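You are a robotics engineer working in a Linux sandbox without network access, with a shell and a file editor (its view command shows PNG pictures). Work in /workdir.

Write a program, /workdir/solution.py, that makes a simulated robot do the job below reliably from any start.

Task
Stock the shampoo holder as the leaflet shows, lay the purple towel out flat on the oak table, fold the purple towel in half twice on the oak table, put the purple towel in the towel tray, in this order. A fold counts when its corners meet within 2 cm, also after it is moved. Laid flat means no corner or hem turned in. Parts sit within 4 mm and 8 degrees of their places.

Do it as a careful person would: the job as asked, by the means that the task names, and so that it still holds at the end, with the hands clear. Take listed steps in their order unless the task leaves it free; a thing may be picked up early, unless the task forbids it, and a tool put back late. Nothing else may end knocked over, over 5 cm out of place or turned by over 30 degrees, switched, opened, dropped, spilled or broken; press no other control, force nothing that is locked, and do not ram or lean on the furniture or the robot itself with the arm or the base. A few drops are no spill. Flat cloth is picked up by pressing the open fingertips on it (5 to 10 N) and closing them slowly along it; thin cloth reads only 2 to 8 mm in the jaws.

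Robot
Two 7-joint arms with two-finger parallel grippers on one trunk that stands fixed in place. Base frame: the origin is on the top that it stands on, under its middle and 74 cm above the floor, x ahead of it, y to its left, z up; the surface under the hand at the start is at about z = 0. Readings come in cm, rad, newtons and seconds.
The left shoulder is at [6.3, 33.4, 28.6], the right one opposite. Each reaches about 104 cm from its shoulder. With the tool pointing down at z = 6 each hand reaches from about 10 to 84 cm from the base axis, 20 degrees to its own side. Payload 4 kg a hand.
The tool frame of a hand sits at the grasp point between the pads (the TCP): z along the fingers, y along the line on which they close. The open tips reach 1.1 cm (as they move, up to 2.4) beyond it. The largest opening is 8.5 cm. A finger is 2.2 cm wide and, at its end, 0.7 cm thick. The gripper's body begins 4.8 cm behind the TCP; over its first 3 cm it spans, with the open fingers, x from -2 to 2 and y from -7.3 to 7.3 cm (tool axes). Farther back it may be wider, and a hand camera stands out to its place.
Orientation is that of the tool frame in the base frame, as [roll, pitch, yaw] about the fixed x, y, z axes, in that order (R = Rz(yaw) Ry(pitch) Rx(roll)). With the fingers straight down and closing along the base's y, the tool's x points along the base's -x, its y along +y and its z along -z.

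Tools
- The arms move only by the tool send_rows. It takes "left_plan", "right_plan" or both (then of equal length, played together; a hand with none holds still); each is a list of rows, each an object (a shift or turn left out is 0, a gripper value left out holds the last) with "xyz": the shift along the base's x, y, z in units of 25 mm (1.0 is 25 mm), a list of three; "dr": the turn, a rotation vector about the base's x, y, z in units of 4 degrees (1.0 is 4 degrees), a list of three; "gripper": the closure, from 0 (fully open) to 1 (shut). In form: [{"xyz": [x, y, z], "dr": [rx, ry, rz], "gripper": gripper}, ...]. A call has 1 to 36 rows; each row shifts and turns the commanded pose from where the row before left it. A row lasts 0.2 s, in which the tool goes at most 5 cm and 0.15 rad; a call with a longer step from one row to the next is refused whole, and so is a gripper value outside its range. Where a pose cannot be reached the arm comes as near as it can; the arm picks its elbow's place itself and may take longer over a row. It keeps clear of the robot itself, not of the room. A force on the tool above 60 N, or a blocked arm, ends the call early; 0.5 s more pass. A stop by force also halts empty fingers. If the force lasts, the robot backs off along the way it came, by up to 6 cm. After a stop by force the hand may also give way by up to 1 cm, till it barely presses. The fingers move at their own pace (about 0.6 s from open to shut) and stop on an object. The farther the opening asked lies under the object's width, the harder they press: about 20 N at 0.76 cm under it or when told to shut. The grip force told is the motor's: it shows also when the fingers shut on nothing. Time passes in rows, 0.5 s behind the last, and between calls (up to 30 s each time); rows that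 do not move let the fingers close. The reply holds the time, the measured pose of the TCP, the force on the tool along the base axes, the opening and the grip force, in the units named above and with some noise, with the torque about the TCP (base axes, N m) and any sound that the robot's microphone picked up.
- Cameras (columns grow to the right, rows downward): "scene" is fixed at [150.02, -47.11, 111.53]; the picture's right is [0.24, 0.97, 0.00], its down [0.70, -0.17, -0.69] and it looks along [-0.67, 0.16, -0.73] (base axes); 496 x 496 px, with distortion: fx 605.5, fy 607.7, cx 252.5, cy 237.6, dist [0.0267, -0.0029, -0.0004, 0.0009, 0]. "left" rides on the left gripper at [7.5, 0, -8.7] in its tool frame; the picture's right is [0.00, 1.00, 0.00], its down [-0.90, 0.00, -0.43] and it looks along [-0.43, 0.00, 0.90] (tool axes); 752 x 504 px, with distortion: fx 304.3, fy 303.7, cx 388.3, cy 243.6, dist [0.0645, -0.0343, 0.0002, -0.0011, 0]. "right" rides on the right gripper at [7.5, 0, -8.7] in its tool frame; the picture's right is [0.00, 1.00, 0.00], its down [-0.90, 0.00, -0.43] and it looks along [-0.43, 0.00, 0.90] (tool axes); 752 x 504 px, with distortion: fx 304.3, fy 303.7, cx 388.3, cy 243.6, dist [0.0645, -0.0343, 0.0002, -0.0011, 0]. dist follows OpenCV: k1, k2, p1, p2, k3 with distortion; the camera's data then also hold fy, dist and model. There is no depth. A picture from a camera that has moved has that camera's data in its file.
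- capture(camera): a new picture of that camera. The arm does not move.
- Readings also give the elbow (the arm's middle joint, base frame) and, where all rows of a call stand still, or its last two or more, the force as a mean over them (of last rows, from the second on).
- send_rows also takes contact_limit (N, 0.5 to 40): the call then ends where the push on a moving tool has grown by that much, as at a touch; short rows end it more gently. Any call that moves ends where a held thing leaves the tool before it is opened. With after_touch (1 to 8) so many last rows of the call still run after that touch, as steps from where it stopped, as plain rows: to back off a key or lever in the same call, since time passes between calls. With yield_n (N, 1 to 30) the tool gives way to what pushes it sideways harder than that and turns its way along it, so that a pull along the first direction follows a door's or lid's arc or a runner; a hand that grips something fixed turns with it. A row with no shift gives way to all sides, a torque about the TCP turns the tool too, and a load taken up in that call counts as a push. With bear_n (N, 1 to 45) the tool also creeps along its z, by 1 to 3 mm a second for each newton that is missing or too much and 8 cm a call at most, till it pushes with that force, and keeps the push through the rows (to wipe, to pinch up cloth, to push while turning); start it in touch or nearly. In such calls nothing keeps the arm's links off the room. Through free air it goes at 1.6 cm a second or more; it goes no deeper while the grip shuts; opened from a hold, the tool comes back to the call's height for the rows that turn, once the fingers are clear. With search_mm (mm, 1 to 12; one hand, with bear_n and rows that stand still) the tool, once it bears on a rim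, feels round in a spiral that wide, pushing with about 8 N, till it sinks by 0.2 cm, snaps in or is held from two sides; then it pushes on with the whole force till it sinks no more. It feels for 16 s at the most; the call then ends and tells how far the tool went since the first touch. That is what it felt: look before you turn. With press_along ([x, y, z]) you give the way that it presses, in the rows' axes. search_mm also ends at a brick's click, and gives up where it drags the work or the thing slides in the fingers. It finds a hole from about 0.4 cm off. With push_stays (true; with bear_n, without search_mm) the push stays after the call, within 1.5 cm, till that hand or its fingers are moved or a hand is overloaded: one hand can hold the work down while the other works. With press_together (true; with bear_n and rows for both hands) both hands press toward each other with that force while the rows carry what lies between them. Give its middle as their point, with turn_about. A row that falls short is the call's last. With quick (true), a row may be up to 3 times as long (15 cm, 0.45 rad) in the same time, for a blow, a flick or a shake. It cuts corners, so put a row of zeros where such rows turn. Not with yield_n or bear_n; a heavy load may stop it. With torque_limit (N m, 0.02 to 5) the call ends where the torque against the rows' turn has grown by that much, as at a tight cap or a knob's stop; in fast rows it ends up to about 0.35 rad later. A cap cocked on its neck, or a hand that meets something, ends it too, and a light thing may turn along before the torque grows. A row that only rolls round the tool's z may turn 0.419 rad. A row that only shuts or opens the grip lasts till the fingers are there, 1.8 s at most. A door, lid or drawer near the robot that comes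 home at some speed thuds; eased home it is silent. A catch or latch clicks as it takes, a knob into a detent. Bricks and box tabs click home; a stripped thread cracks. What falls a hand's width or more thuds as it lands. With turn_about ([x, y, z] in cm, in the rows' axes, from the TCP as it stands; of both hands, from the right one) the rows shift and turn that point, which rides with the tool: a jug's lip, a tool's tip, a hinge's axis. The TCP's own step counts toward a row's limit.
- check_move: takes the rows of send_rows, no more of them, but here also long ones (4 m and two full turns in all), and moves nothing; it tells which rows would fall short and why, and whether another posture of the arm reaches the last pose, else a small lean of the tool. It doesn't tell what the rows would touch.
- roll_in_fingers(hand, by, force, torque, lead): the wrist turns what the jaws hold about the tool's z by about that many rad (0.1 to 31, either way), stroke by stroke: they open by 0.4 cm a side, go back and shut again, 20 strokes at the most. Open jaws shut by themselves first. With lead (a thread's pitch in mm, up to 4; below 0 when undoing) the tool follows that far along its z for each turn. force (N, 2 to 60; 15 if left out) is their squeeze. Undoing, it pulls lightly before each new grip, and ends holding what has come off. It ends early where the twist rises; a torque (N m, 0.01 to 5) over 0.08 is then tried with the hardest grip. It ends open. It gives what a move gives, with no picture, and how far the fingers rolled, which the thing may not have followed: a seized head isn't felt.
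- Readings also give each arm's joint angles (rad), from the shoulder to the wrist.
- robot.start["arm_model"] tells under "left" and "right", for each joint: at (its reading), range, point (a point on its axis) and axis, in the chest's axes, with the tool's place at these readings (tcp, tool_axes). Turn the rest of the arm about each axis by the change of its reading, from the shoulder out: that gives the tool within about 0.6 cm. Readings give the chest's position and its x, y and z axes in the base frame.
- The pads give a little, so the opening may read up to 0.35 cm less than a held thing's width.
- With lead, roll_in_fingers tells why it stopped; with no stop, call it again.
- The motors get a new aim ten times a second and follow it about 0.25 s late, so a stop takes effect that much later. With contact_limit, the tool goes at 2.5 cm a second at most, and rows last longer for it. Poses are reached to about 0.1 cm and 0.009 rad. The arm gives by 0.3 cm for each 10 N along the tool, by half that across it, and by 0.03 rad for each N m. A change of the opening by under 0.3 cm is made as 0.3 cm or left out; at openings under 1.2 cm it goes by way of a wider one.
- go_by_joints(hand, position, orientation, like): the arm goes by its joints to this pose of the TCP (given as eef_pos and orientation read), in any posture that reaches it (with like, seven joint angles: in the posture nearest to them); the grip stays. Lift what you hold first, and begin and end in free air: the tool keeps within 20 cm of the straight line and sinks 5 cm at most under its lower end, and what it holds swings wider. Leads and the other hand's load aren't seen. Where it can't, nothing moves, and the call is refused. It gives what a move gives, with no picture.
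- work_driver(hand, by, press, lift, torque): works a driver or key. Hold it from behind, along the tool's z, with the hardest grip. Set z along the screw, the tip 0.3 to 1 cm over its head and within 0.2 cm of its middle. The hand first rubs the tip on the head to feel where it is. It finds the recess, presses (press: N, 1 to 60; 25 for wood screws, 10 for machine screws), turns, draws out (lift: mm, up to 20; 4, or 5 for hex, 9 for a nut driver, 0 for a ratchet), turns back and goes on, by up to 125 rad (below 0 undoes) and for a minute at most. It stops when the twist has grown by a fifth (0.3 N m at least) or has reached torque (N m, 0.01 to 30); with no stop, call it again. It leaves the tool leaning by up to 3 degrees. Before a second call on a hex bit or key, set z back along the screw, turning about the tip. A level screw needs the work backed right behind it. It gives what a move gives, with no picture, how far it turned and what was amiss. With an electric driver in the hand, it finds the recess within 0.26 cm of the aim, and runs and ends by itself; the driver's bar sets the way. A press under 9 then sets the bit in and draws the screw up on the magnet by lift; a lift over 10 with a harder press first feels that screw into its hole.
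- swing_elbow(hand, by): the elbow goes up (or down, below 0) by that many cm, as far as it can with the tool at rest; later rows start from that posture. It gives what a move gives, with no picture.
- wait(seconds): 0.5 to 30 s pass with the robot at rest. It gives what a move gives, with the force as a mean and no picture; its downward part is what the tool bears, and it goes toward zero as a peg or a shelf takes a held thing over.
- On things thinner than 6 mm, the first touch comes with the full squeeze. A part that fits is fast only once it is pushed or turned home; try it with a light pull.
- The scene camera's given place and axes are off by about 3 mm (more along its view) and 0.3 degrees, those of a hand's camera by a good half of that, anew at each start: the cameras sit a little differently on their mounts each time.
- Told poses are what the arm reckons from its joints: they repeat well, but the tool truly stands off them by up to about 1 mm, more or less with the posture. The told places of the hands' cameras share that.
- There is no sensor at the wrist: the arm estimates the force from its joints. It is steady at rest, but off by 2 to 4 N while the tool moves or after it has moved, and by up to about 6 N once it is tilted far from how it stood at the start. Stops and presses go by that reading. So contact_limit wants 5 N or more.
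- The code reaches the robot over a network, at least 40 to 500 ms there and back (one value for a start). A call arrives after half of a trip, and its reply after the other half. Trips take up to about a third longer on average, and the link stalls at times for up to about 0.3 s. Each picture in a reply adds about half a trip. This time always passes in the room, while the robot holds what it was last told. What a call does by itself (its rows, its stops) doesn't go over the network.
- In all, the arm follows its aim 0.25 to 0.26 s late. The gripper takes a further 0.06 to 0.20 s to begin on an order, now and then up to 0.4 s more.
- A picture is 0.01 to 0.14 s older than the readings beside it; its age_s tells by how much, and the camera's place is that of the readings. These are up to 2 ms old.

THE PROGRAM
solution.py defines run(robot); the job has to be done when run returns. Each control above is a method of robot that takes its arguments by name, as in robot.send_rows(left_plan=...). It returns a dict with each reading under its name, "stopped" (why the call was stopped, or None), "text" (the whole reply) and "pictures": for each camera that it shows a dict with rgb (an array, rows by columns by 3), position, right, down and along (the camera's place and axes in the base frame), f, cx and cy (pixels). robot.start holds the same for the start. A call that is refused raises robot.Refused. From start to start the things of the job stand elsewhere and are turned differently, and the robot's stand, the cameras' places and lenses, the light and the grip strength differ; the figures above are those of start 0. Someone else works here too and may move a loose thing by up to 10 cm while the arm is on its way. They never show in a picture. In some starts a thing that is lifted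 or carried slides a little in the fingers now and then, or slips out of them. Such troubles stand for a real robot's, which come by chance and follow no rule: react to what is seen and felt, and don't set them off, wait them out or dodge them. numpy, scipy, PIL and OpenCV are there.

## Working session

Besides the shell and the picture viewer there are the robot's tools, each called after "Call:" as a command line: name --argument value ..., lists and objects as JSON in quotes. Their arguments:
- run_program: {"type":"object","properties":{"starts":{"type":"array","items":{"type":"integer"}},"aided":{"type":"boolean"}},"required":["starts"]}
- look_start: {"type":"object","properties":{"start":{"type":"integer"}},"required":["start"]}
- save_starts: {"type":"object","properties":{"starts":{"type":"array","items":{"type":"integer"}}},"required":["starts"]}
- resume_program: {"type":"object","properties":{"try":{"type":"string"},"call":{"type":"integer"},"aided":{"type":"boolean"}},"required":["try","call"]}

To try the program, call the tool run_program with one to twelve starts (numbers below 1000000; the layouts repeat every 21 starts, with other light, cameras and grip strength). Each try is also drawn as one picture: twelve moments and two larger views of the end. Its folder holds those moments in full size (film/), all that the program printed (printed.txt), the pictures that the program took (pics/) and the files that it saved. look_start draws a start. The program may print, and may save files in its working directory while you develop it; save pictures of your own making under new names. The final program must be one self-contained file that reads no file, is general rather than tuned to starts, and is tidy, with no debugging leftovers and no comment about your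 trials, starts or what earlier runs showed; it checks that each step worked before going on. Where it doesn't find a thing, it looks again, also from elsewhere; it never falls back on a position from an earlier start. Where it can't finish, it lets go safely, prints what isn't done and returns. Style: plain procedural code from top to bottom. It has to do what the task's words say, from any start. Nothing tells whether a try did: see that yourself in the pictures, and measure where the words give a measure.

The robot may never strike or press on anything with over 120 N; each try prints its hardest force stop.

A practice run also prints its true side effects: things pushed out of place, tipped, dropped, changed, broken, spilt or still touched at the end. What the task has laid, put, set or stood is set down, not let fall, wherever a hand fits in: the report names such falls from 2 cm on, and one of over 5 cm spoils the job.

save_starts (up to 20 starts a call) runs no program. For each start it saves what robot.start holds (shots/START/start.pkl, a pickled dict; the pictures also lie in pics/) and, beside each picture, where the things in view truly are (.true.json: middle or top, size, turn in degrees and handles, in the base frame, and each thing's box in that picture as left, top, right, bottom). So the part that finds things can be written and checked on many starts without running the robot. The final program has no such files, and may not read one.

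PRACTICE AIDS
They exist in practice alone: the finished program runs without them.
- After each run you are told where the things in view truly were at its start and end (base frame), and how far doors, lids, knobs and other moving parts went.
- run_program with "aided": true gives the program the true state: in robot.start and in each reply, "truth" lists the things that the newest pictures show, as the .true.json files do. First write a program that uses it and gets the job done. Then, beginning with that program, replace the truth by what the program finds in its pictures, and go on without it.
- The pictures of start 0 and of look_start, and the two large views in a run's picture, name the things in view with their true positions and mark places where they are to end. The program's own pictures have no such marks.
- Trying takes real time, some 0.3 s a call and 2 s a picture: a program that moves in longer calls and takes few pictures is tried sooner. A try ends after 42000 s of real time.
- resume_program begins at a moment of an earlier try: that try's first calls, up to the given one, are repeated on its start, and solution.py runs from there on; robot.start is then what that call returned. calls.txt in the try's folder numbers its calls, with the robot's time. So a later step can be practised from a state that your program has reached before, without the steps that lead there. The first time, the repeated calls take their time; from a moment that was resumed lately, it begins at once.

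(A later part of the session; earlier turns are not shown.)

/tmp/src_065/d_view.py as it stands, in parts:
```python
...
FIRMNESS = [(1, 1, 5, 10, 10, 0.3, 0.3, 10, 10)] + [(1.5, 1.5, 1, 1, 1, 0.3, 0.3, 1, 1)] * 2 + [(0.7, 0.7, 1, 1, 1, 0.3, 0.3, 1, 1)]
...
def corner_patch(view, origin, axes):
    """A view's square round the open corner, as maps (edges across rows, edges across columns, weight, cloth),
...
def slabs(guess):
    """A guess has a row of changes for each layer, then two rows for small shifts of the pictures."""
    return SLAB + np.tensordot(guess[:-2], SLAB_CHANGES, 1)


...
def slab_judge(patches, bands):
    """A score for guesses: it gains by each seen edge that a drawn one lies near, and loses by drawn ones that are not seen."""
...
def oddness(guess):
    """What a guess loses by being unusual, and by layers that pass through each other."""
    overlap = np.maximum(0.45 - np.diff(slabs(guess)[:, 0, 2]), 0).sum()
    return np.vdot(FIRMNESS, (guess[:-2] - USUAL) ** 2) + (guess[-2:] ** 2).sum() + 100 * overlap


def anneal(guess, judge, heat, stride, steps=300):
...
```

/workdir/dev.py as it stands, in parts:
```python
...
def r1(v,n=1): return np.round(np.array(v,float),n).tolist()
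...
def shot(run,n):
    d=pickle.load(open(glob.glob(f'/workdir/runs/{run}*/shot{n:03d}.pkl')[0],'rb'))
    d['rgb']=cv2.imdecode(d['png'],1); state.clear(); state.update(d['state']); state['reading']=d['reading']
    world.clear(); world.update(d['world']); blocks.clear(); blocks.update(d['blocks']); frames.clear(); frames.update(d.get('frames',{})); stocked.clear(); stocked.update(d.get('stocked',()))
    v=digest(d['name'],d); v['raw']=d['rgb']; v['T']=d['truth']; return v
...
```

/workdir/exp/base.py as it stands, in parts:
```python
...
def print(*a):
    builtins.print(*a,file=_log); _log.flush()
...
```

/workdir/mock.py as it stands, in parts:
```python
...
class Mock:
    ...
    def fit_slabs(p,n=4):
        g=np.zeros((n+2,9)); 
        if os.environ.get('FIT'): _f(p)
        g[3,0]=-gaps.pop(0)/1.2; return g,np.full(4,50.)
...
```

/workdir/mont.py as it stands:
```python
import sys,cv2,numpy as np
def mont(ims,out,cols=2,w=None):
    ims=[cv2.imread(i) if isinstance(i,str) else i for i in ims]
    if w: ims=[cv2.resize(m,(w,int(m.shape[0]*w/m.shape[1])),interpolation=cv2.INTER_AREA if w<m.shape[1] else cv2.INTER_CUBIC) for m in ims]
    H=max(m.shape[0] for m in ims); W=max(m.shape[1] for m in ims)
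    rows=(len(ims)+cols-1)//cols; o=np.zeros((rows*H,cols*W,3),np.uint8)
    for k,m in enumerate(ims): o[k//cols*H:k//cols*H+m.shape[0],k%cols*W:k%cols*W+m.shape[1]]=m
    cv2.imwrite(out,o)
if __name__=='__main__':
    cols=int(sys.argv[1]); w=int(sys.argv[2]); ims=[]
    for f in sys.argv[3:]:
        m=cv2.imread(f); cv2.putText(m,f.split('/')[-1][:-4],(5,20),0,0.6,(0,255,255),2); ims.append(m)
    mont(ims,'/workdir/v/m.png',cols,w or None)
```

```bash
cd /workdir; for r in runs/065_*; do echo == $r; grep -A2 "CORNERS\|UNFOLD\|END \|STROKE" $r/log.txt | grep "CORNERS\|EST\|TRU\|UNFOLD\|END \|STROKE" | sed 's/ shots.*//; s/ T \[\[.*//; s/\(STROKE.*\(left\|right\)\).*/\1/' | paste -s -d' ' | sed 's/ \(\[[0-9]*\] \)/\n\1/g; s/  */ /g'; done | cut -c1-200
```

```text
== runs/065_start212
[573] CORNERS table EST 1.42 u -0.4 0.6 1.0 -0.4 v 0.1 0.2 0.3 0.6 support 33 TRU 1.33 u -0.3 0.6 1.0 -0.3 v 0.2 0.2 0.4 0.7 z 0.3 1.1 1.7 2.6
[666] CORNERS tray EST 3.26 u -0.2 1.1 1.1 -2.1 v -0.8 -1.2 -0.9 -0.3 support 6 TRU 3.77 u -0.2 1.0 1.0 -2.5 v -0.7 -0.9 -0.6 0.7 z 0.7 1.5 2.0 2.4
[666] UNFOLD
[1463] CORNERS table EST 1.41 u 0.3 1.1 1.0 0.3 v 0.1 -0.8 0.1 0.4 support 21 TRU 1.42 u 0.4 1.1 1.0 0.2 v 0.1 -0.6 0.1 0.5 z 0.3 1.1 1.7 2.7
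[1554] CORNERS tray EST 1.62 u 0.9 1.4 1.3 0.7 v 0.7 -0.8 -0.4 -0.1 support 19 TRU 1.73 u 0.8 1.4 1.2 0.6 v 1.0 -0.6 -0.1 -0.0 z 0.7 1.5 2.0 2.6
[1554] STROKE [-0.7, 2.8] 1.5 left
[1576] STROKE [1.0, -1.8] 2.2 left
[1607] CORNERS tray EST 2.28 u 0.9 1.3 1.1 0.2 v -0.2 -1.5 -0.9 0.5 support 7 TRU 2.25 u 0.8 1.3 1.1 0.2 v 0.1 -1.4 -0.7 0.6 z 0.7 1.4 2.0 2.5
== runs/065_start214
[798] CORNERS table EST 2.14 u 0.4 0.8 0.9 -0.8 v 0.2 0.4 0.7 -0.6 support 25 TRU 1.80 u 0.3 0.9 1.0 -0.3 v 0.2 0.4 0.8 -0.5 z 0.3 1.1 1.7 2.7
[798] UNFOLD
[1146] CORNERS table EST 0.92 u 0.9 1.0 0.9 0.2 v 0.1 0.3 0.4 0.6 support 18 TRU 2.21 u 1.0 1.1 0.9 0.2 v 0.4 -1.2 0.5 0.8 z 0.3 1.1 1.6 2.8
[1258] CORNERS tray EST 1.37 u 1.0 1.4 0.7 0.1 v 0.4 0.3 -0.1 0.5 support 33 TRU 2.40 u 1.3 1.4 1.1 0.1 v 0.5 -1.4 -0.1 0.6 z 1.2 2.0 2.4 2.8
[1258] STROKE [0.7, 0.0] 2.2 right
[1311] CORNERS tray EST 1.33 u 0.9 1.4 1.2 0.3 v 0.1 0.3 -0.4 0.5 support 21 TRU 2.51 u 1.4 1.5 1.2 0.4 v 0.4 -1.6 -0.2 0.7 z 1.2 2.0 2.4 2.8
[1311] STROKE [-0.4, 0.4] 1.5 right
[1338] STROKE [1.4, -0.7] 2.2 right
[1381] CORNERS tray EST 1.01 u 0.4 1.0 0.8 0.7 v 0.5 0.7 -0.3 0.5 support 21 TRU 2.25 u 0.8 1.4 1.4 0.7 v 0.8 -1.4 -0.3 0.8 z 1.1 1.8 2.4 3.0
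[1406] END
[1412] UNFOLD
== runs/065_start216
[456] CORNERS table EST 2.39 u 0.4 1.4 1.4 -0.2 v 0.5 -0.6 -1.2 0.6 support 26 TRU 2.33 u 0.5 1.3 1.3 -0.3 v 0.4 -0.5 -1.3 0.4 z 0.3 1.2 1.6 2.0
[456] UNFOLD
[1041] CORNERS table EST 2.11 u 0.5 1.2 1.4 -0.4 v -0.5 -0.3 0.8 -0.4 support 24 TRU 1.84 u 0.6 1.4 1.3 -0.1 v -0.6 0.1 0.7 -0.5 z 0.3 1.1 1.7 2.4
[1041] UNFOLD
[1546] CORNERS table EST 2.61 u 0.7 -0.2 1.5 0.8 v -1.4 1.1 0.4 -1.2 support 10 TRU 2.59 u -0.1 1.6 1.4 1.0 v 1.1 -0.6 0.3 -1.3 z 0.8 0.8 1.2 2.3
== runs/065_start217
[579] CORNERS table EST 1.44 u -0.2 0.5 1.2 0.2 v -0.3 -0.3 -0.0 0.5 support 10 TRU 1.57 u -0.3 0.6 1.3 0.1 v -0.3 -0.6 -0.0 0.5 z 0.3 0.8 1.5 2.4
[579] UNFOLD
[922] CORNERS table EST 1.73 u -0.1 1.0 1.2 -0.4 v 0.2 0.1 0.5 -0.1 support 35 TRU 1.58 u -0.1 0.9 1.1 -0.3 v 0.0 -0.0 0.4 -0.2 z 0.3 0.8 1.9 2.4
[1040] CORNERS tray EST 1.90 u 1.0 1.1 1.1 -0.8 v 0.4 0.2 0.4 0.2 support 43 TRU 2.00 u 0.8 1.0 1.1 -0.9 v 0.5 0.2 0.3 0.2 z 0.7 1.3 2.4 2.6
[1040] STROKE [2.1, 0.0] 2.2 right
[1104] CORNERS tray EST 1.33 u 0.6 1.1 1.1 -0.0 v -0.2 -0.1 -0.3 0.4 support 25 TRU 1.34 u 0.5 0.9 1.1 -0.1 v -0.1 -0.4 -0.2 0.3 z 0.8 1.3 2.4 2.5
[1104] STROKE [1.0, -0.4] 2.2 right
[1164] CORNERS tray EST 0.79 u 0.4 0.9 1.2 0.5 v 0.2 -0.0 0.1 0.4 support 42 TRU 0.78 u 0.5 0.9 1.3 0.6 v 0.3 -0.0 0.2 0.3 z 0.8 1.3 2.2 2.7
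[1187] END
[1193] UNFOLD
[1519] CORNERS table EST 1.49 u -0.2 0.5 1.1 -0.4 v 0.3 -0.1 0.1 0.4 support 28 TRU 1.53 u -0.2 0.4 1.0 -0.4 v 0.3 -0.2 -0.2 0.2 z 0.7 0.9 1.5 2.0
[1642] CORNERS tray EST 1.94 u 0.9 0.9 1.0 -0.7 v -0.3 -0.3 -0.6 0.3 support 17 TRU 2.15 u 0.9 0.8 1.1 -0.9 v -0.2 -0.8 -0.6 0.2 z 1.0 1.5 2.1 2.4
[1642] STROKE [-0.7, 0.4] 1.5 right
[1679] STROKE [2.8, -1.0] 2.2 right
[1722] CORNERS tray EST 1.38 u 0.2 0.1 1.4 0.4 v 0.5 -0.0 -0.3 0.3 support 13 TRU 1.46 u 0.1 -0.1 1.3 0.3 v 0.6 0.0 -0.3 0.3 z 0.9 1.4 1.9 2.5
[1722] STROKE [-1.4, 0.4] 1.5 right
[1752] STROKE [-0.7, -0.4] 2.2 right
[1792] CORNERS tray EST 2.25 u 0.8 0.7 1.4 -0.7 v 0.4 -0.2 -0.5 0.4 support 31 TRU 2.33 u 0.9 0.6 1.3 -0.8 v 0.4 -0.2 -0.6 0.4 z 1.0 1.5 1.9 2.5
[1792] STROKE [-1.0, 1.4] 1.5 right
[1823] STROKE [2.8, -1.8] 2.2 right
== runs/065_start218
[577] CORNERS table EST 1.87 u 0.3 1.6 1.2 0.5 v 0.3 -1.0 0.4 0.4 support 14 TRU 1.92 u -0.0 1.4 1.1 0.3 v 0.4 -0.9 0.3 0.3 z 0.4 1.0 1.2 1.9
[577] UNFOLD
[1012] CORNERS table EST 2.25 u 0.5 1.1 1.1 -0.9 v -0.4 0.5 0.1 -0.5 support 21 TRU 2.24 u -0.3 1.0 1.1 -1.0 v -0.6 0.6 -0.0 -0.4 z 0.3 0.5 1.2 2.1
[1012] UNFOLD
[1349] CORNERS table EST 1.38 u 0.3 0.9 1.3 0.0 v 0.1 -0.2 -0.2 0.3 support 16 TRU 1.24 u 0.1 1.1 1.2 0.0 v 0.3 -0.2 -0.1 0.3 z 0.3 0.9 1.5 2.0
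[1459] CORNERS tray EST 1.93 u 0.9 1.7 0.9 -0.2 v 0.5 -0.0 0.3 0.5 support 56 TRU 1.96 u 0.9 1.7 1.0 -0.2 v 0.7 0.0 0.4 0.4 z 0.7 1.4 1.9 2.5
[1459] STROKE [-0.7, 0.4] 1.5 left
[1487] STROKE [2.1, -0.4] 2.2 left
[1517] CORNERS tray EST 1.34 u 1.1 1.8 1.6 0.5 v 0.3 0.0 0.3 0.5 support 30 TRU 1.34 u 1.1 1.8 1.5 0.5 v 0.6 -0.0 0.3 0.5 z 0.7 1.3 1.8 2.5
[1517] STROKE [0.7, -0.4] 2.2 left
[1568] CORNERS tray EST 1.08 u 1.2 1.7 1.6 0.7 v 0.4 0.2 0.3 0.5 support 36 TRU 1.21 u 1.1 1.7 1.4 0.6 v 0.7 0.1 0.4 0.5 z 0.7 1.3 1.8 2.4
[1594] END
== runs/065_start221
[543] CORNERS table EST 1.65 u 0.1 0.6 0.9 -0.8 v 0.0 -0.2 0.1 0.4 support 38 TRU 1.75 u 0.1 0.5 0.9 -0.8 v -0.0 -0.2 -0.0 0.4 z 0.4 0.9 1.8 2.4
[651] CORNERS tray EST 2.43 u 1.1 1.0 1.0 -1.2 v -0.1 -0.5 -0.1 0.4 support 35 TRU 2.47 u 1.1 0.9 1.1 -1.4 v -0.1 -0.4 -0.1 0.3 z 0.9 1.4 2.1 2.6
[651] STROKE [2.8, -0.7] 2.2 left
[700] CORNERS tray EST 0.88 u 0.3 0.5 1.0 0.2 v 0.8 0.3 0.6 0.6 support 24 TRU 1.00 u 0.2 0.5 1.0 0.0 v 0.7 0.2 0.5 0.6 z 0.8 1.3 1.9 2.6
[726] END
[728] UNFOLD
[1008] CORNERS table EST 2.71 u 0.8 0.8 1.3 -0.3 v 0.6 -1.0 -1.5 0.7 support 14 TRU 2.56 u 0.9 -0.3 0.9 1.3 v 0.7 0.6 -0.8 -1.4 z 0.3 1.3 1.3 1.5
[1008] UNFOLD
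[1374] CORNERS table EST 1.31 u -0.1 0.9 1.1 -0.2 v 0.5 0.3 0.6 0.5 support 37 TRU 1.30 u -0.2 0.8 1.1 -0.1 v 0.4 0.1 0.6 0.4 z 0.3 0.7 1.4 2.3
[1476] CORNERS tray EST 2.21 u 0.8 1.2 1.0 -0.9 v 0.4 -0.3 0.1 0.4 support 45 TRU 2.09 u 0.8 1.0 1.0 -0.9 v 0.2 -0.4 0.1 0.3 z 0.7 1.3 2.1 2.5
[1476] STROKE [-0.4, 0.4] 1.5 left
[1499] STROKE [2.4, -0.4] 2.2 left
[1530] CORNERS tray EST 1.95 u -0.7 0.8 1.1 -0.8 v 0.4 -0.5 -0.2 0.4 support 34 TRU 2.06 u -0.8 0.7 1.1 -0.8 v 0.2 -0.6 -0.4 0.3 z 0.7 1.3 2.0 2.4
[1530] STROKE [-2.8, 1.4] 1.5 left
[1555] STROKE [2.8, -1.4] 2.2 left
[1587] CORNERS tray EST 1.04 u 0.2 1.1 1.2 0.6 v 0.3 -0.0 0.1 0.5 support 32 TRU 1.10 u 0.2 0.8 1.2 0.5 v 0.2 -0.3 -0.0 0.3 z 0.7 1.3 2.0 2.5
[1587] END
== runs/065_start222
[468] CORNERS table EST 1.30 u -0.2 1.1 1.0 -0.1 v 0.0 0.0 0.2 0.3 support 44 TRU 1.40 u -0.4 0.9 0.6 -0.5 v 0.2 0.1 0.3 0.4 z 0.3 0.8 1.4 2.0
[556] CORNERS tray EST 1.91 u 0.4 1.3 0.8 -0.6 v 0.7 -0.5 -0.0 -0.0 support 33 TRU 1.99 u 0.2 1.2 0.7 -0.7 v 1.0 -0.2 0.3 0.3 z 0.7 1.3 1.8 2.5
[556] STROKE [-1.4, 1.8] 1.5 left
[581] STROKE [2.4, -1.0] 2.2 left
[605] CORNERS tray EST 2.12 u 0.4 1.3 1.3 -0.2 v -0.1 -1.1 -0.1 0.4 support 5 TRU 2.33 u 0.4 1.6 1.4 -0.1 v 0.2 -0.9 0.1 0.7 z 0.7 1.2 1.6 2.4
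[605] UNFOLD
[1175] CORNERS table EST 1.62 u -0.2 1.0 1.3 0.4 v 0.7 0.5 0.4 -0.8 support 46 TRU 1.79 u -0.4 0.6 0.9 0.2 v 0.8 0.6 0.4 -0.8 z 0.3 0.7 1.3 2.0
[1256] CORNERS tray EST 1.97 u 1.1 1.3 1.0 0.1 v 1.1 0.1 0.2 -0.6 support 51 TRU 1.86 u 1.0 1.1 0.9 0.1 v 1.0 0.1 0.0 -0.6 z 0.7 1.3 1.9 2.5
[1256] STROKE [0.4, 1.4] 2.2 left
[1302] CORNERS tray EST 0.77 u 1.3 1.4 1.2 0.6 v 0.7 0.4 0.4 0.3 support 37 TRU 0.98 u 1.3 1.6 1.5 0.7 v 0.5 -0.2 0.2 0.1 z 0.7 1.3 1.8 2.4
[1339] END
[1343] UNFOLD
== runs/065_start223
[611] CORNERS table EST 2.34 u 1.0 1.1 1.3 -0.0 v 0.0 -1.5 -0.7 0.5 support 15 TRU 2.13 u 1.3 1.3 1.3 0.0 v 0.2 -1.0 -0.4 0.7 z 0.3 0.9 1.4 2.5
[611] UNFOLD
[956] CORNERS table EST 1.96 u 0.2 1.3 1.2 0.4 v 1.1 0.5 0.4 -0.9 support 32 TRU 2.21 u 0.3 1.3 1.3 0.5 v 1.3 0.7 0.5 -0.9 z 0.5 0.9 1.6 2.0
[956] UNFOLD
[1258] CORNERS table EST 1.56 u 0.5 1.4 1.1 0.7 v 0.6 -0.6 1.0 0.5 support 34 TRU 1.68 u 0.4 1.1 1.6 0.8 v 0.5 1.1 -0.5 0.5 z 0.3 0.9 0.9 2.2
[1356] CORNERS tray EST 2.78 u 1.3 1.4 0.6 -0.7 v -0.3 -1.2 0.5 0.6 support 16 TRU 2.83 u 1.4 1.3 0.6 -0.8 v -0.6 -1.3 0.3 0.6 z 0.7 1.3 1.5 2.5
[1356] STROKE [1.8, -2.4] 2.2 left
[1398] CORNERS tray EST 1.79 u 0.8 1.5 0.8 0.5 v 0.9 -0.8 0.6 -0.2 support 41 TRU 1.71 u 0.8 1.5 0.9 0.5 v 0.7 -0.9 0.5 -0.2 z 0.7 1.3 1.7 2.5
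[1398] STROKE [-0.4, 0.4] 1.5 left
[1441] CORNERS tray EST 1.78 u 0.7 1.4 0.8 0.4 v 0.8 -0.8 0.6 -0.0 support 41 TRU 1.71 u 0.8 1.4 0.9 0.4 v 0.7 -0.9 0.5 -0.0 z 0.7 1.3 1.7 2.5
[1441] STROKE [-0.4, 0.4] 1.5 left
[1486] CORNERS tray EST 1.83 u 0.8 1.4 0.9 0.1 v 0.9 -0.8 0.6 0.3 support 44 TRU 1.71 u 0.8 1.4 0.9 0.1 v 0.7 -0.9 0.5 0.2 z 0.7 1.3 1.7 2.5
[1486] STROKE [0.0, 1.0] 1.5 left
[1510] STROKE [0.4, -0.7] 2.2 left
[1535] CORNERS tray EST 1.95 u 0.6 1.4 1.1 0.2 v 1.0 -0.7 0.6 0.8 support 43 TRU 1.75 u 0.7 1.5 1.1 0.2 v 0.7 -0.9 0.4 0.3 z 0.7 1.3 1.7 2.5
[1535] STROKE [-0.7, 1.4] 1.5 left
[1560] STROKE [1.0, -1.4] 2.2 left
[1586] CORNERS tray EST 1.75 u 0.9 1.4 1.0 0.7 v 0.2 -0.9 0.8 -0.1 support 41 TRU 1.68 u 1.1 1.5 1.0 0.7 v 0.2 -1.0 0.6 -0.2 z 0.7 1.3 1.6 2.5
[1586] STROKE [0.0, -0.4] 1.5 left
[1611] STROKE [0.4, -1.0] 2.2 left
[1636] CORNERS tray EST 1.46 u 0.8 1.1 0.8 0.8 v 0.8 -0.6 0.7 -0.5 support 48 TRU 1.36 u 0.8 1.2 0.8 0.7 v 0.5 -0.7 0.6 -0.6 z 0.7 1.3 1.7 2.6
[1664] END
== runs/065_start226
[995] CORNERS table EST 1.66 u 0.7 1.2 1.2 -0.3 v -0.3 -0.2 0.0 0.4 support 35 TRU 1.66 u 0.7 1.3 1.3 -0.3 v -0.2 -0.1 0.0 0.4 z 0.3 0.8 1.4 2.0
[1098] CORNERS tray EST 1.96 u 1.3 0.8 1.0 -0.5 v -0.2 -0.0 0.3 0.5 support 10 TRU 2.06 u 1.3 1.4 1.0 -0.6 v -0.2 -0.0 0.4 0.5 z 0.7 1.4 1.8 2.5
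[1098] UNFOLD
[1582] CORNERS table EST 1.71 u -0.3 1.0 1.1 -0.3 v 0.6 0.7 0.1 -0.4 support 21 TRU 1.70 u -0.3 1.1 1.1 -0.2 v 0.7 0.6 0.0 -0.5 z 0.4 0.9 1.5 2.3
[1694] CORNERS tray EST 1.97 u 0.1 1.1 1.0 -0.3 v 1.2 0.6 -0.0 -0.7 support 49 TRU 2.01 u 0.1 1.2 1.0 -0.2 v 1.3 0.5 -0.0 -0.7 z 0.7 1.3 1.9 2.5
[1694] STROKE [-1.0, 0.4] 1.5 right
[1727] STROKE [1.4, 1.4] 2.2 right
[1756] CORNERS tray EST 1.73 u 0.1 1.3 1.2 -0.4 v 0.9 0.3 0.3 0.7 support 48 TRU 1.79 u 0.2 1.3 1.2 -0.5 v 0.8 0.3 0.2 0.7 z 0.7 1.2 1.8 2.5
[1756] STROKE [-1.4, 0.7] 1.5 right
[1789] STROKE [2.1, -0.4] 2.2 right
[1816] CORNERS tray EST 1.45 u 0.4 1.4 1.2 -0.0 v 0.3 0.3 0.3 0.7 support 50 TRU 1.43 u 0.4 1.4 1.2 -0.0 v 0.4 0.1 0.2 0.5 z 0.7 1.2 1.8 2.4
[1816] STROKE [-0.7, 0.0] 1.5 right
[1852] STROKE [1.4, 0.0] 2.2 right
== runs/065_start227
[524] CORNERS table EST 1.88 u -0.2 1.5 0.9 0.2 v -0.9 -0.2 0.1 0.6 support 0 TRU 2.30 u 1.6 1.6 0.8 0.1 v -0.6 -1.4 -0.1 0.3 z 0.8 1.1 1.4 1.8
[524] UNFOLD
[883] CORNERS table EST 1.43 u 0.9 1.1 1.5 0.2 v -0.1 0.8 0.4 -0.2 support 12 TRU 1.40 u 0.8 1.2 1.5 0.2 v -0.3 0.6 0.1 -0.4 z 0.3 0.8 1.4 2.0
[992] CORNERS tray EST 1.54 u 1.0 0.9 0.9 -0.6 v 0.2 0.6 0.4 0.4 support 33 TRU 1.89 u 1.0 1.1 1.1 -0.7 v 0.1 0.7 0.2 0.2 z 0.8 1.4 1.9 2.5
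[992] STROKE [1.0, 0.0] 2.2 right
[1050] CORNERS tray EST 1.60 u 1.0 1.0 1.0 -0.5 v 0.2 0.8 0.3 0.5 support 49 TRU 1.80 u 1.1 1.1 1.2 -0.6 v 0.2 0.8 0.2 0.4 z 0.8 1.3 1.9 2.5
[1050] STROKE [1.4, 0.0] 2.2 right
[1105] CORNERS tray EST 1.30 u 0.2 0.8 1.3 0.0 v 0.2 0.9 0.4 0.6 support 20 TRU 1.30 u 0.3 0.8 1.2 -0.1 v 0.2 0.8 0.1 0.3 z 0.7 1.3 1.8 2.4
[1105] STROKE [-1.4, -0.4] 1.5 right
[1140] STROKE [1.8, 0.4] 2.2 right
[1173] CORNERS tray EST 1.50 u 0.2 0.9 1.1 0.0 v -0.6 0.1 -0.4 0.6 support 22 TRU 1.70 u 0.4 0.9 1.2 -0.1 v -0.5 -0.1 -0.6 0.5 z 0.7 1.3 1.8 2.3
[1173] STROKE [-0.7, 0.0] 1.5 right
[1206] STROKE [1.0, -1.4] 2.2 right
[1232] CORNERS tray EST 1.07 u 0.1 0.7 1.1 0.0 v 0.4 1.0 0.2 0.3 support 23 TRU 1.17 u 0.1 0.6 1.0 -0.1 v 0.3 0.8 -0.0 0.1 z 0.7 1.3 1.8 2.4
[1265] END
[1272] UNFOLD
[1562] CORNERS table EST 1.24 u 0.5 0.7 1.2 -0.0 v 0.1 0.1 0.3 0.4 support 36 TRU 1.49 u 0.8 1.1 1.4 -0.1 v 0.1 -0.1 0.0 0.2 z 0.4 1.0 1.6 2.1
[1664] CORNERS tray EST 2.28 u 0.5 1.3 1.2 -0.9 v 0.0 -0.0 0.2 0.6 support 34 TRU 2.44 u 0.3 1.0 1.1 -1.3 v -0.0 -0.1 0.1 0.5 z 0.7 1.3 1.9 2.4
[1664] STROKE [-1.0, 0.0] 1.5 right
[1698] STROKE [2.8, -0.7] 2.2 right
[1720] CORNERS tray EST 1.39 u 0.0 1.4 1.1 0.7 v 0.8 0.6 0.7 0.1 support 44 TRU 1.44 u -0.1 1.1 1.3 0.4 v 0.8 0.7 0.5 0.1 z 0.7 1.3 1.9 2.5
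[1720] STROKE [-1.0, 0.4] 1.5 right
[1754] STROKE [0.4, 0.0] 2.2 right
[1775] CORNERS tray EST 1.35 u 0.1 1.3 1.2 -0.0 v 0.6 0.5 0.6 0.3 support 40 TRU 1.36 u -0.1 1.1 1.1 -0.3 v 0.6 0.3 0.5 0.3 z 0.7 1.3 1.9 2.5
[1775] STROKE [-1.0, 0.0] 1.5 right
[1807] STROKE [1.4, 0.4] 2.2 right
== runs/065_start229
[1088] CORNERS table EST 1.13 u 0.2 1.1 1.1 0.2 v 0.8 0.2 0.2 0.5 support 13 TRU 1.63 u 0.0 1.1 1.4 0.3 v 1.2 -0.0 0.4 0.8 z 0.5 0.7 1.3 2.0
[1088] UNFOLD
== runs/065_start230
[605] END
```

```bash
cd /workdir; cat src/d_view.py; cat cshow.py; grep -A1 "CORNERS" runs/065_start214/log.txt | grep EST | sed 's/.*support/support/'
```

```text
# ---------------------------------------------------------------- measuring how the corners meet
# A folded towel's "ways" are the unit vectors toward its open end and its open side.

# Near an open corner each layer is a slab. It may be shifted, sloped, skewed and bent by usual amounts.
SLAB = np.array([(u, v, z) for z in (0.24, -0.24) for u, v in ((0, 0), (0, -2.2), (0, -9), (-9, -9), (-9, 0), (-2.2, 0))])
SLAB_EDGES = np.array([(0, 1, 7, 6), (1, 2, 8, 7), (0, 5, 11, 6), (5, 4, 10, 11)])
SLAB_TERMS = np.c_[np.ones(12), -SLAB[:, :2] / 2.2, np.maximum(-SLAB[:, :2] / 2.2 - 1, 0)]
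SLAB_CHANGES = np.array([amount * np.outer(SLAB_TERMS[:, term], np.eye(3)[axis]) for amount, term, axis in
                         ((1.2, 0, 0), (1.2, 0, 1), (0.35, 0, 2), (0.3, 1, 2), (0.3, 2, 2), (0.1, 1, 1), (0.1, 2, 0),
                          (0.15, 3, 2), (0.15, 4, 2))])
# For the four layers, from the lowest up: the usual shift of each in those amounts, and how firmly it is expected.
# The outer layers, which go round the second fold, end short of the inner ones; the lowest layer lies nearly flat.
LAYERS = 4
USUAL = np.pad([(0.3, 0.15, -2.6), (0.9, 0.1, -0.9), (0.95, 0.25, 0.6), (0.0, 0.1, 2.6)], ((0, 0), (0, 6)))
FIRMNESS = [(1, 1, 5, 10, 10, 0.3, 0.3, 10, 10)] + [(1.5, 1.5, 1, 1, 1, 0.3, 0.3, 1, 1)] * 2 + [(0.7, 0.7, 1, 1, 1, 0.3, 0.3, 1, 1)]
PATCH = 62
AIMS = np.array([tool(heading, tilt, roll) for heading in HEADINGS for tilt in np.arange(-1.0, 0.7, 0.2) for roll in (-0.4, 0, 0.4)])
LENS = np.array([(0, 1, 0), (-0.9, 0, -0.43), (-0.43, 0, 0.9)])


def own_ways(ways):
    """The towel's axes as last seen, pointing like the given ones."""
    axes = direction(world['towel'][2] + np.arange(4) * np.pi / 2)
    return axes[np.argmax(ways @ axes.T, 1)]


def corner_of(outline, ways):
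    """Where the rim lines that face these two ways meet."""
    centre, reach = world['towel'][:2], ((outline - world['towel'][:2]) @ ways.T).max(0)
    rims = [rim_point(outline, centre + (reach[1 - k] - 4) * ways[1 - k], ways[k]) for k in (0, 1)]
    return centre + ((rims - centre) * ways).sum(1) @ ways


def look_from(eye, target):
    """A view of a point from a given place, by whichever hand gets there."""
    x, y, z = (((target - eye) @ AIMS) @ LENS.T).T
    rotations = AIMS[(abs(x) < 0.8 * z) & (y > -0.5 * z) & (y < 0)]
    positions, scores = eye - rotations @ CAMERA, []
    for hand in HANDS:
        gap = np.minimum(slack(hand, positions, rotations), clearance(hand, (positions, rotations), OPEN, alone=True) - 1.5)
        gap = np.minimum(gap, positions[:, 2] - 5)
        twist = abs(posture(hand, positions, rotations)[4] - posture(hand, *pose(hand))[4])
        effort = 0.5 * twist + rotations[:, 2, 2] + 0.05 * length(positions - pose(hand)[0])
        scores.append(np.where(gap > 0, 2 * np.minimum(gap, 1.5) - effort, -np.inf))
    if not np.isfinite(scores).any():
        raise Trouble('no viewpoint is within reach')
    side, best = np.unravel_index(np.argmax(scores), np.shape(scores))
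    park(HANDS[1 - side])
    travel(HANDS[side], (positions[best], rotations[best]), OPEN)
    log('   view', tt())
    return look(HANDS[side])


def corner_patch(view, origin, axes):
    """A view's square round the open corner, as maps (edges across rows, edges across columns, weight, cloth),
    and the matrix that projects into it from the corner's own axes."""
    view = dict(view, usable=view['usable'].copy())
    for x, y, yaw, half_x, half_y, _, top in blocks['tray']:
        if length(view['position'][:2] - (x, y)) < length(view['position'][:2] - origin[:2]) + 12 and length(origin[:2] - (x, y)) < 16:
            rim = placed(np.array([x, y, yaw]), rectangle((2 * half_x + 0.3, 2 * half_y + 0.3)))
            blank_out(view, np.vstack([at_height(rim, 0.0), at_height(rim, top + 0.1)]))
    centre = np.round(project(view, origin))
    rgb, usable, purple = [cv2.getRectSubPix(view[layer].astype(np.float32), (2 * PATCH + 1,) * 2, tuple(centre.tolist()))
                           for layer in ('rgb', 'usable', 'cloth')]
    weight = usable * np.clip((PATCH - 2 - np.hypot(*np.mgrid[-PATCH:PATCH + 1, -PATCH:PATCH + 1])) / 35, 0, 1)
    maps = []
    for axis, line in enumerate(((11, 1), (1, 11))):
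        step = length(np.diff(np.log(rgb + 6), axis=axis, append=0))
        step -= ndimage.median_filter(step, line)
        crest = step >= ndimage.maximum_filter1d(step, 3, axis=axis)
        maps.append(weight * crest * cv2.dilate(purple, np.ones((5, 5))) * np.tanh(np.maximum(step - 0.01, 0) / 0.08))
    cloth = np.minimum(usable * (2 * purple - 1), weight * (2 * purple - 1))
    probes = np.array(list(itertools.product((-4, -1, 2), (-4, -1, 2), (-2, 0, 2), (1,))), float)
    points = origin + probes[:, :3] @ axes
    depths = (points - view['position']) @ view['axes'][2:].T
    pixels = np.c_[project(view, points) - centre + PATCH, np.ones(len(points))]
    return np.array(maps + [weight, cloth], np.float32), np.linalg.lstsq(probes, pixels * depths, rcond=None)[0]


def slabs(guess):
    """A guess has a row of changes for each layer, then two rows for small shifts of the pictures."""
    return SLAB + np.tensordot(guess[:-2], SLAB_CHANGES, 1)


def draw_slabs(guess, matrices):
    """The slabs' faces, numbered, as each view would show them; the views lie one below the other."""
    points = slabs(guess).reshape(-1, 3) @ matrices[:, :3] + matrices[:, 3:]
    pixels = points[..., :2] / points[..., 2:] + 0.7 * guess[-2:, :len(matrices)].T[:, None]
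    pixels = np.round(16 * pixels).astype(np.int32).reshape(len(matrices), -1, len(SLAB), 2)
    images = np.zeros((len(matrices), 2 * PATCH + 1, 2 * PATCH + 1), np.uint8)
    for image, outlines, edges in zip(images, pixels, pixels[:, :, SLAB_EDGES].copy()):
        for layer in range(len(outlines)):
            for k, face in enumerate([*edges[layer], outlines[layer, :6]]):
                cv2.fillConvexPoly(image, face, 3 * layer + k // 2 + 1, shift=4)
    return np.concatenate(images)


def slab_judge(patches, bands):
    """A score for guesses: it gains by each seen edge that a drawn one lies near, and loses by drawn ones that are not seen."""
    *edges, weight, cloth = np.concatenate([maps for maps, _ in patches], 1)
    matrices = np.array([matrix for _, matrix in patches])
    kernels = [[np.ones(np.roll((band, 1), axis), np.uint8) for band in bands] for axis in (0, 1)]
    unseen = [np.maximum(weight - sum(cv2.dilate(edge, kernel) for kernel in own), 0) for edge, own in zip(edges, kernels)]
    crests = [(np.flatnonzero(edge), edge[edge > 0]) for edge in edges]

    def score(guess):
        faces = draw_slabs(guess, matrices)
        total = 0.12 * np.vdot(cloth, faces > 0)
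        for axis, (cells, strengths) in enumerate(crests):
            drawn = (faces != np.roll(faces, -1, axis)).view(np.uint8)
            total += sum(cv2.dilate(drawn, kernel).ravel()[cells] for kernel in kernels[axis]) @ strengths / 2
            total -= 0.25 * np.vdot(unseen[axis], drawn)
        return total / len(patches)
    return score


def oddness(guess):
    """What a guess loses by being unusual, and by layers that pass through each other."""
    overlap = np.maximum(0.45 - np.diff(slabs(guess)[:, 0, 2]), 0).sum()
    return np.vdot(FIRMNESS, (guess[:-2] - USUAL) ** 2) + (guess[-2:] ** 2).sum() + 100 * overlap


def anneal(guess, judge, heat, stride, steps=300):
    best, (rows, count) = judge(guess) - oddness(guess), guess.shape
    for step in range(steps):
        trial, (turn, row) = guess.copy(), divmod(step, rows - 1)
        trial[row + (row == rows - 2) * (turn % 2)] += (random.normal(0, stride, count) * np.exp(random.uniform(-3, 0))
                                                        * (random.random(count) < 0.35))
        value = judge(trial) - oddness(trial)
        if value > best - heat * (1 - step / steps) * random.exponential():
            guess, best = trial, value
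    return best, guess


def fit_slabs(patches):
    """The guess that fits best, and how much each of its layers adds to the score.

    Several guesses are annealed side by side, and take over single layers from each other."""
    loose, close = slab_judge(patches, (3, 7)), slab_judge(patches, (1, 3))
    pool, shifts = [], np.arange(len(SLAB_CHANGES)) < 2
    for _ in range(12):
        guess = np.pad(USUAL + random.normal(0, 0.6, USUAL.shape) * shifts, ((0, 2), (0, 0)))
        pool.append(anneal(anneal(guess, loose, 0.6, 1.5)[1], close, 0.3, 1.0))
    for turn in range(18 * LAYERS):
        index, layer = random.integers(len(pool)), turn % LAYERS
        guess, trials = pool[index][1], []
        for source, row in [pair for _, donor in pool for pair in enumerate(donor[:-2])]:
            if length(row[:2] - guess[layer, :2]) > 0.25:
                trials.append(guess.copy())
                trials[-1][layer] = row if source == layer else np.r_[row[:2], guess[layer, 2], row[3:]]
        guess = max(trials, key=lambda trial: loose(trial) - oddness(trial) + random.normal(0, 1.6), default=guess)
        pool[index] = max(pool[index], anneal(guess, close, 0.3, 1.0), key=lambda fit: fit[0])
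        pool.sort(key=lambda fit: -fit[0])
        if turn % 24 == 23:
            pool[-4:] = pool[:4]
    guess = max((anneal(guess, close, 0.1, 0.4, 600) for _, guess in pool[:3]), key=lambda fit: fit[0])[1]
    withdrawn = guess - 5 * np.eye(len(guess))[:LAYERS, :, None] * shifts
    return guess, close(guess) - np.array([close(trial) for trial in withdrawn])


def measure_corners(corner, ways):
    """Where the layers' corners lie along the towel's ways, from the lowest layer up, seen from above and from low angles;
    and how much wider than it seems their gap may be. A corner that does not show is taken to lie well behind the others."""
    in_tray = within(world['tray'], TRAY, corner) > 0
    origin, axes = at_height(corner - (1.2, 0.6) @ ways, 1.2 + 0.45 * in_tray), np.vstack([at_height(ways, 0.0), UP])
    patches, shots = [], []
    for azimuth, elevation in ((0.8, 1.55), (0.8, 1.05), (0.0, 0.5 + 0.15 * in_tray), (0.8, 0.55), (1.57, 0.45)):
        for rise in np.arange(0, 0.9, 0.2):
            with suppress(Trouble):
                eye = origin + 18.5 * (at_height(np.cos(elevation + rise) * direction(azimuth), np.sin(elevation + rise)) @ axes)
                patches.append(corner_patch(look_from(eye, origin), origin, axes))
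                shots.append(state['shots'])
                break
    guess, support = fit_slabs(patches) if len(patches) > 1 else (None, np.zeros(LAYERS))
    if support.max() < 14:
        raise Trouble("the towel's corners were not seen")
    corners = slabs(guess)[:, 0, :2]
    log_corners(origin, axes, shots, corners, support)
    support[0] += 0 if in_tray else 12
    corners[support < 14, 0] = np.minimum(corners[support < 14, 0], corners[:, 0].max() - 2.0)
    return corners, np.interp(support.min(), (14, 32), (0.3, 0.0))


def widest_gap(corners):
    return length(corners[..., None, :] - corners[..., None, :, :]).max((-1, -2))
exec(open('dev.py').read())
ims=[]
for a in sys.argv[1:]:
    run,n=a.split(':'); f=sorted(glob.glob(f'runs/{run}/corners*.pkl'))[int(n)]; c=pickle.load(open(f,'rb'))
    for k in range(5):
        if k>=len(c['shots']): ims.append(np.zeros((380,380,3),np.uint8)); continue
        v=shot(run,c['shots'][k]); ce=project(v,c['origin']); S=3.8; h=50
        im=cv2.resize(cv2.getRectSubPix(v['raw'][...,::-1].copy(),(2*h,2*h),tuple(ce.tolist())),None,fx=S,fy=S,interpolation=cv2.INTER_CUBIC)
        im=np.clip(255*(im/255.)**0.7,0,255).astype(np.uint8)
        for P,col in ((c['true'],(0,255,0)),(np.c_[c['est'],c['true'][:,2]],(0,0,255))):
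            for j,p in enumerate(project(v,c['origin']+P@c['axes'])):
                q=tuple(np.round((p-ce+h)*S).astype(int).tolist()); cv2.circle(im,q,2,col,-1)
                if j==0: cv2.circle(im,q,6,col,1)
        if k==0: cv2.putText(im,a,(3,16),0,0.5,(0,0,0),2)
        ims.append(im)
mont(ims,'v/m.png',5)
support 25 shots [93, 94, 95, 96, 97] all [26.0, 40.0, 74.0, 25.0]
support 18 shots [124, 125, 126, 127, 128] all [50.0, 18.0, 38.0, 79.0]
support 33 shots [135, 136, 137, 138] all [33.0, 36.0, 41.0, 52.0]
support 21 shots [140, 141, 142, 143] all [21.0, 43.0, 39.0, 74.0]
support 21 shots [145, 146, 147, 148, 149] all [21.0, 50.0, 41.0, 64.0]
```

```bash
cd /workdir; python3 cshow.py 065_start214:1 065_start214:2 065_start214:4
```

```text
(no output)
```

View /workdir/v/m.png

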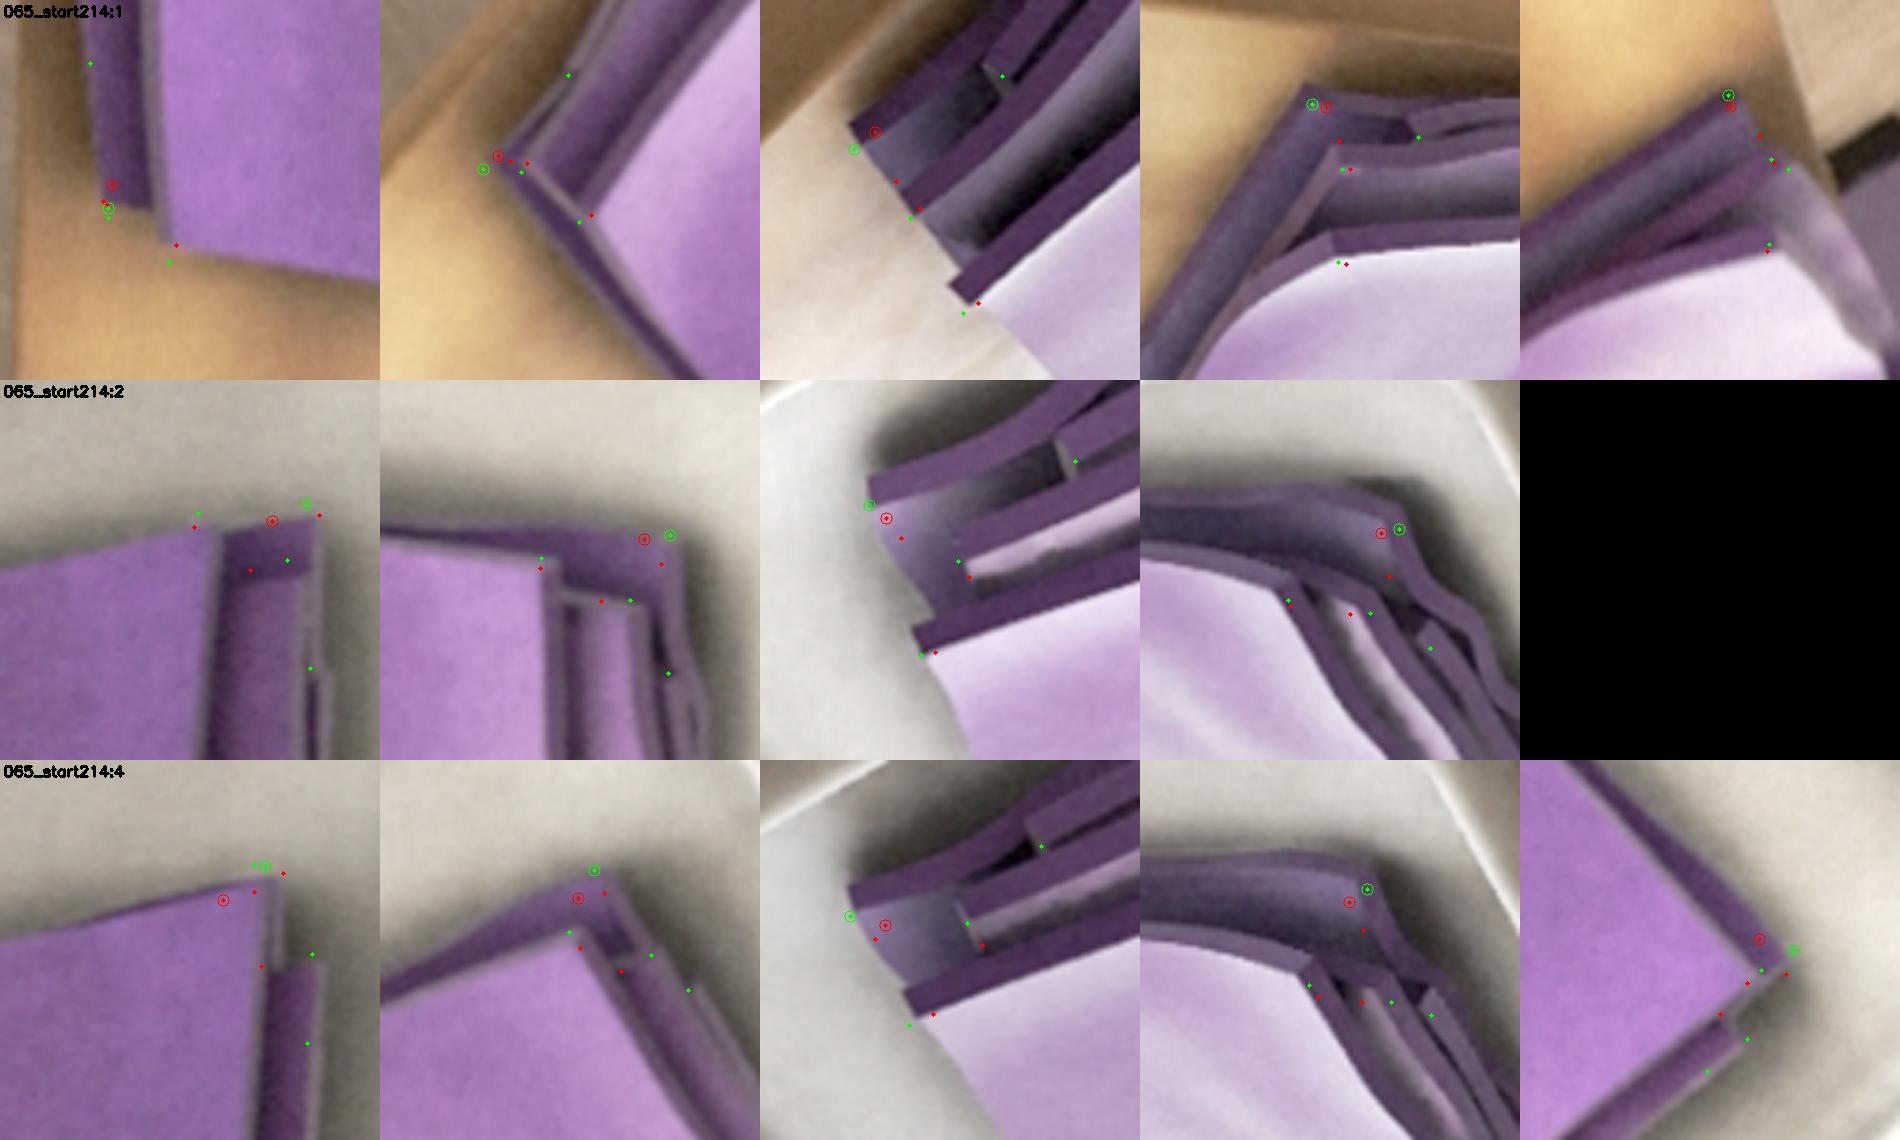

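```bash
cd /workdir; ls runs/*/corners*.pkl | sed 's/_start.*//' | uniq -c | tr '\n' ' '; cat > t_c1.py <<'E'
from dev import *
def load(f):
    c=pickle.load(open(f,'rb')); run=f.split('/')[1]
    return c,[corner_patch(shot(run,n),c['origin'],c['axes']) for n in c['shots']]
if __name__=='__main__':
  import dev
  for k in (1,2,3,4):
    f=sorted(glob.glob('runs/065_start214/corners*.pkl'))[k]; c,P=load(f)
    loose, close = slab_judge(P, (3, 7)), slab_judge(P, (1, 3))
    for F in ((1, 1, 5, 10, 10, 0.3, 0.3, 10, 10),(1, 1, 2, 2, 2, 0.3, 0.3, 2, 2)):
        dev.FIRMNESS[0]=F
        t=time.time(); g,s=fit_slabs(P); print(k,'found',r1(close(g)),r1(oddness(g)),r1(slabs(g)[:,0].T),r1(s,0),r1(time.time()-t))
        g0=np.zeros((6,9)); g0[:4,:2]=c['true'][:,:2]/1.2; g0[:4,2]=(c['true'][:,2]-0.1)/0.35
        v,g=max((anneal(anneal(g0,close,0.3,0.6,600)[1],close,0.1,0.4,600) for _ in range(4)),key=lambda x:x[0])
        print(k,'true ',r1(close(g)),r1(oddness(g)),r1(slabs(g)[:,0].T),r1(g[0]))
E
python3 t_c1.py
```

```text
     31 runs/055      67 runs/056      44 runs/057      52 runs/058      44 runs/059      70 runs/065 1 found 463.2 15.3 [[0.8, 1.1, 1.0, 0.2], [0.1, 0.4, 0.4, 0.7], [-0.7, -0.2, 0.6, 1.6]] [38.0, 19.0, 43.0, 72.0] 14.4
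1 true  428.3 10.5 [[0.9, 1.2, 1.0, 0.5], [0.1, -1.1, 0.5, 0.7], [-0.8, 0.0, 0.5, 1.7]] [0.7, 0.1, -3.0, -0.1, 0.3, 0.3, -0.1, -0.0, 0.1]
1 found 448.2 12.1 [[0.7, 0.9, 1.0, 0.2], [0.4, 0.3, 0.2, 0.7], [-0.7, -0.2, 0.6, 1.6]] [52.0, 17.0, 36.0, 70.0] 13.8
1 true  428.4 8.3 [[0.7, 1.0, 1.0, 0.3], [0.2, -1.2, 0.5, 0.7], [-0.7, -0.1, 0.5, 1.6]] [0.6, 0.1, -2.7, -0.2, -0.1, 0.2, 0.3, -0.1, -0.1]
2 found 511.2 13.9 [[1.0, 1.4, 0.7, 0.2], [0.4, -0.3, -0.1, 0.5], [-0.5, -0.0, 0.6, 1.3]] [91.0, 30.0, 39.0, 69.0] 12.1
2 true  491.2 24.0 [[1.3, 1.1, 1.1, 0.4], [0.4, -0.4, -0.2, 0.5], [-0.3, 0.1, 0.9, 1.4]] [1.0, 0.3, -1.6, -0.3, 0.3, -0.0, 0.1, -0.0, -0.1]
2 found 515.3 20.8 [[0.5, 1.5, 0.8, 0.2], [0.1, 0.4, -0.0, 0.5], [-1.1, 0.1, 0.7, 1.3]] [38.0, 75.0, 38.0, 65.0] 11.9
2 true  491.5 23.9 [[1.4, 1.1, 1.1, 0.1], [0.4, -0.9, -0.1, 0.5], [-0.2, 0.2, 0.9, 1.2]] [1.2, 0.3, -1.3, -0.7, 0.3, -0.2, -0.6, 0.2, 0.4]
3 found 505.9 16.7 [[0.7, 1.5, 1.3, 0.5], [0.2, 0.3, -0.4, 0.5], [-1.0, -0.0, 0.5, 1.3]] [28.0, 47.0, 36.0, 77.0] 12.2
3 true  493.9 19.6 [[1.4, 1.4, 1.2, 0.5], [0.3, -0.3, -0.4, 0.6], [-0.3, 0.3, 0.9, 1.3]] [1.1, 0.3, -1.7, -0.4, 0.4, -0.4, 0.1, -0.0, 0.0]
3 found 525.2 21.1 [[0.3, 1.5, 1.4, 0.5], [-0.1, 0.3, -0.4, 0.6], [-1.2, 0.0, 0.5, 1.3]] [30.0, 53.0, 43.0, 87.0] 12.3
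3 true  483.5 15.7 [[1.3, 1.5, 1.2, 0.5], [0.3, -1.1, -0.3, 0.6], [-0.3, 0.4, 0.9, 1.3]] [1.1, 0.3, -1.6, -0.3, 0.1, -0.4, 0.4, -0.3, 0.1]
4 found 523.1 18.0 [[0.6, 1.0, 1.3, 0.7], [0.6, 0.7, -0.3, 0.6], [-0.6, -0.1, 0.8, 1.4]] [21.0, 40.0, 39.0, 90.0] 14.6
4 true  502.5 21.3 [[0.8, 1.4, 1.4, 0.8], [0.7, -1.3, -0.4, 0.6], [-0.4, 0.2, 0.9, 1.4]] [0.7, 0.6, -1.9, 0.0, 0.3, -0.3, -0.4, 0.0, -0.2]
4 found 515.6 25.5 [[0.1, 1.0, 1.3, 0.7], [0.6, 0.7, -0.3, 0.6], [-1.0, -0.3, 0.7, 1.3]] [18.0, 43.0, 36.0, 65.0] 14.6
4 true  507.5 13.4 [[0.8, 1.5, 1.4, 0.7], [0.7, -1.3, -0.4, 0.6], [-0.5, 0.2, 0.8, 1.3]] [0.7, 0.6, -2.0, -0.2, 0.2, -0.8, 0.4, 0.0, 0.0]
```

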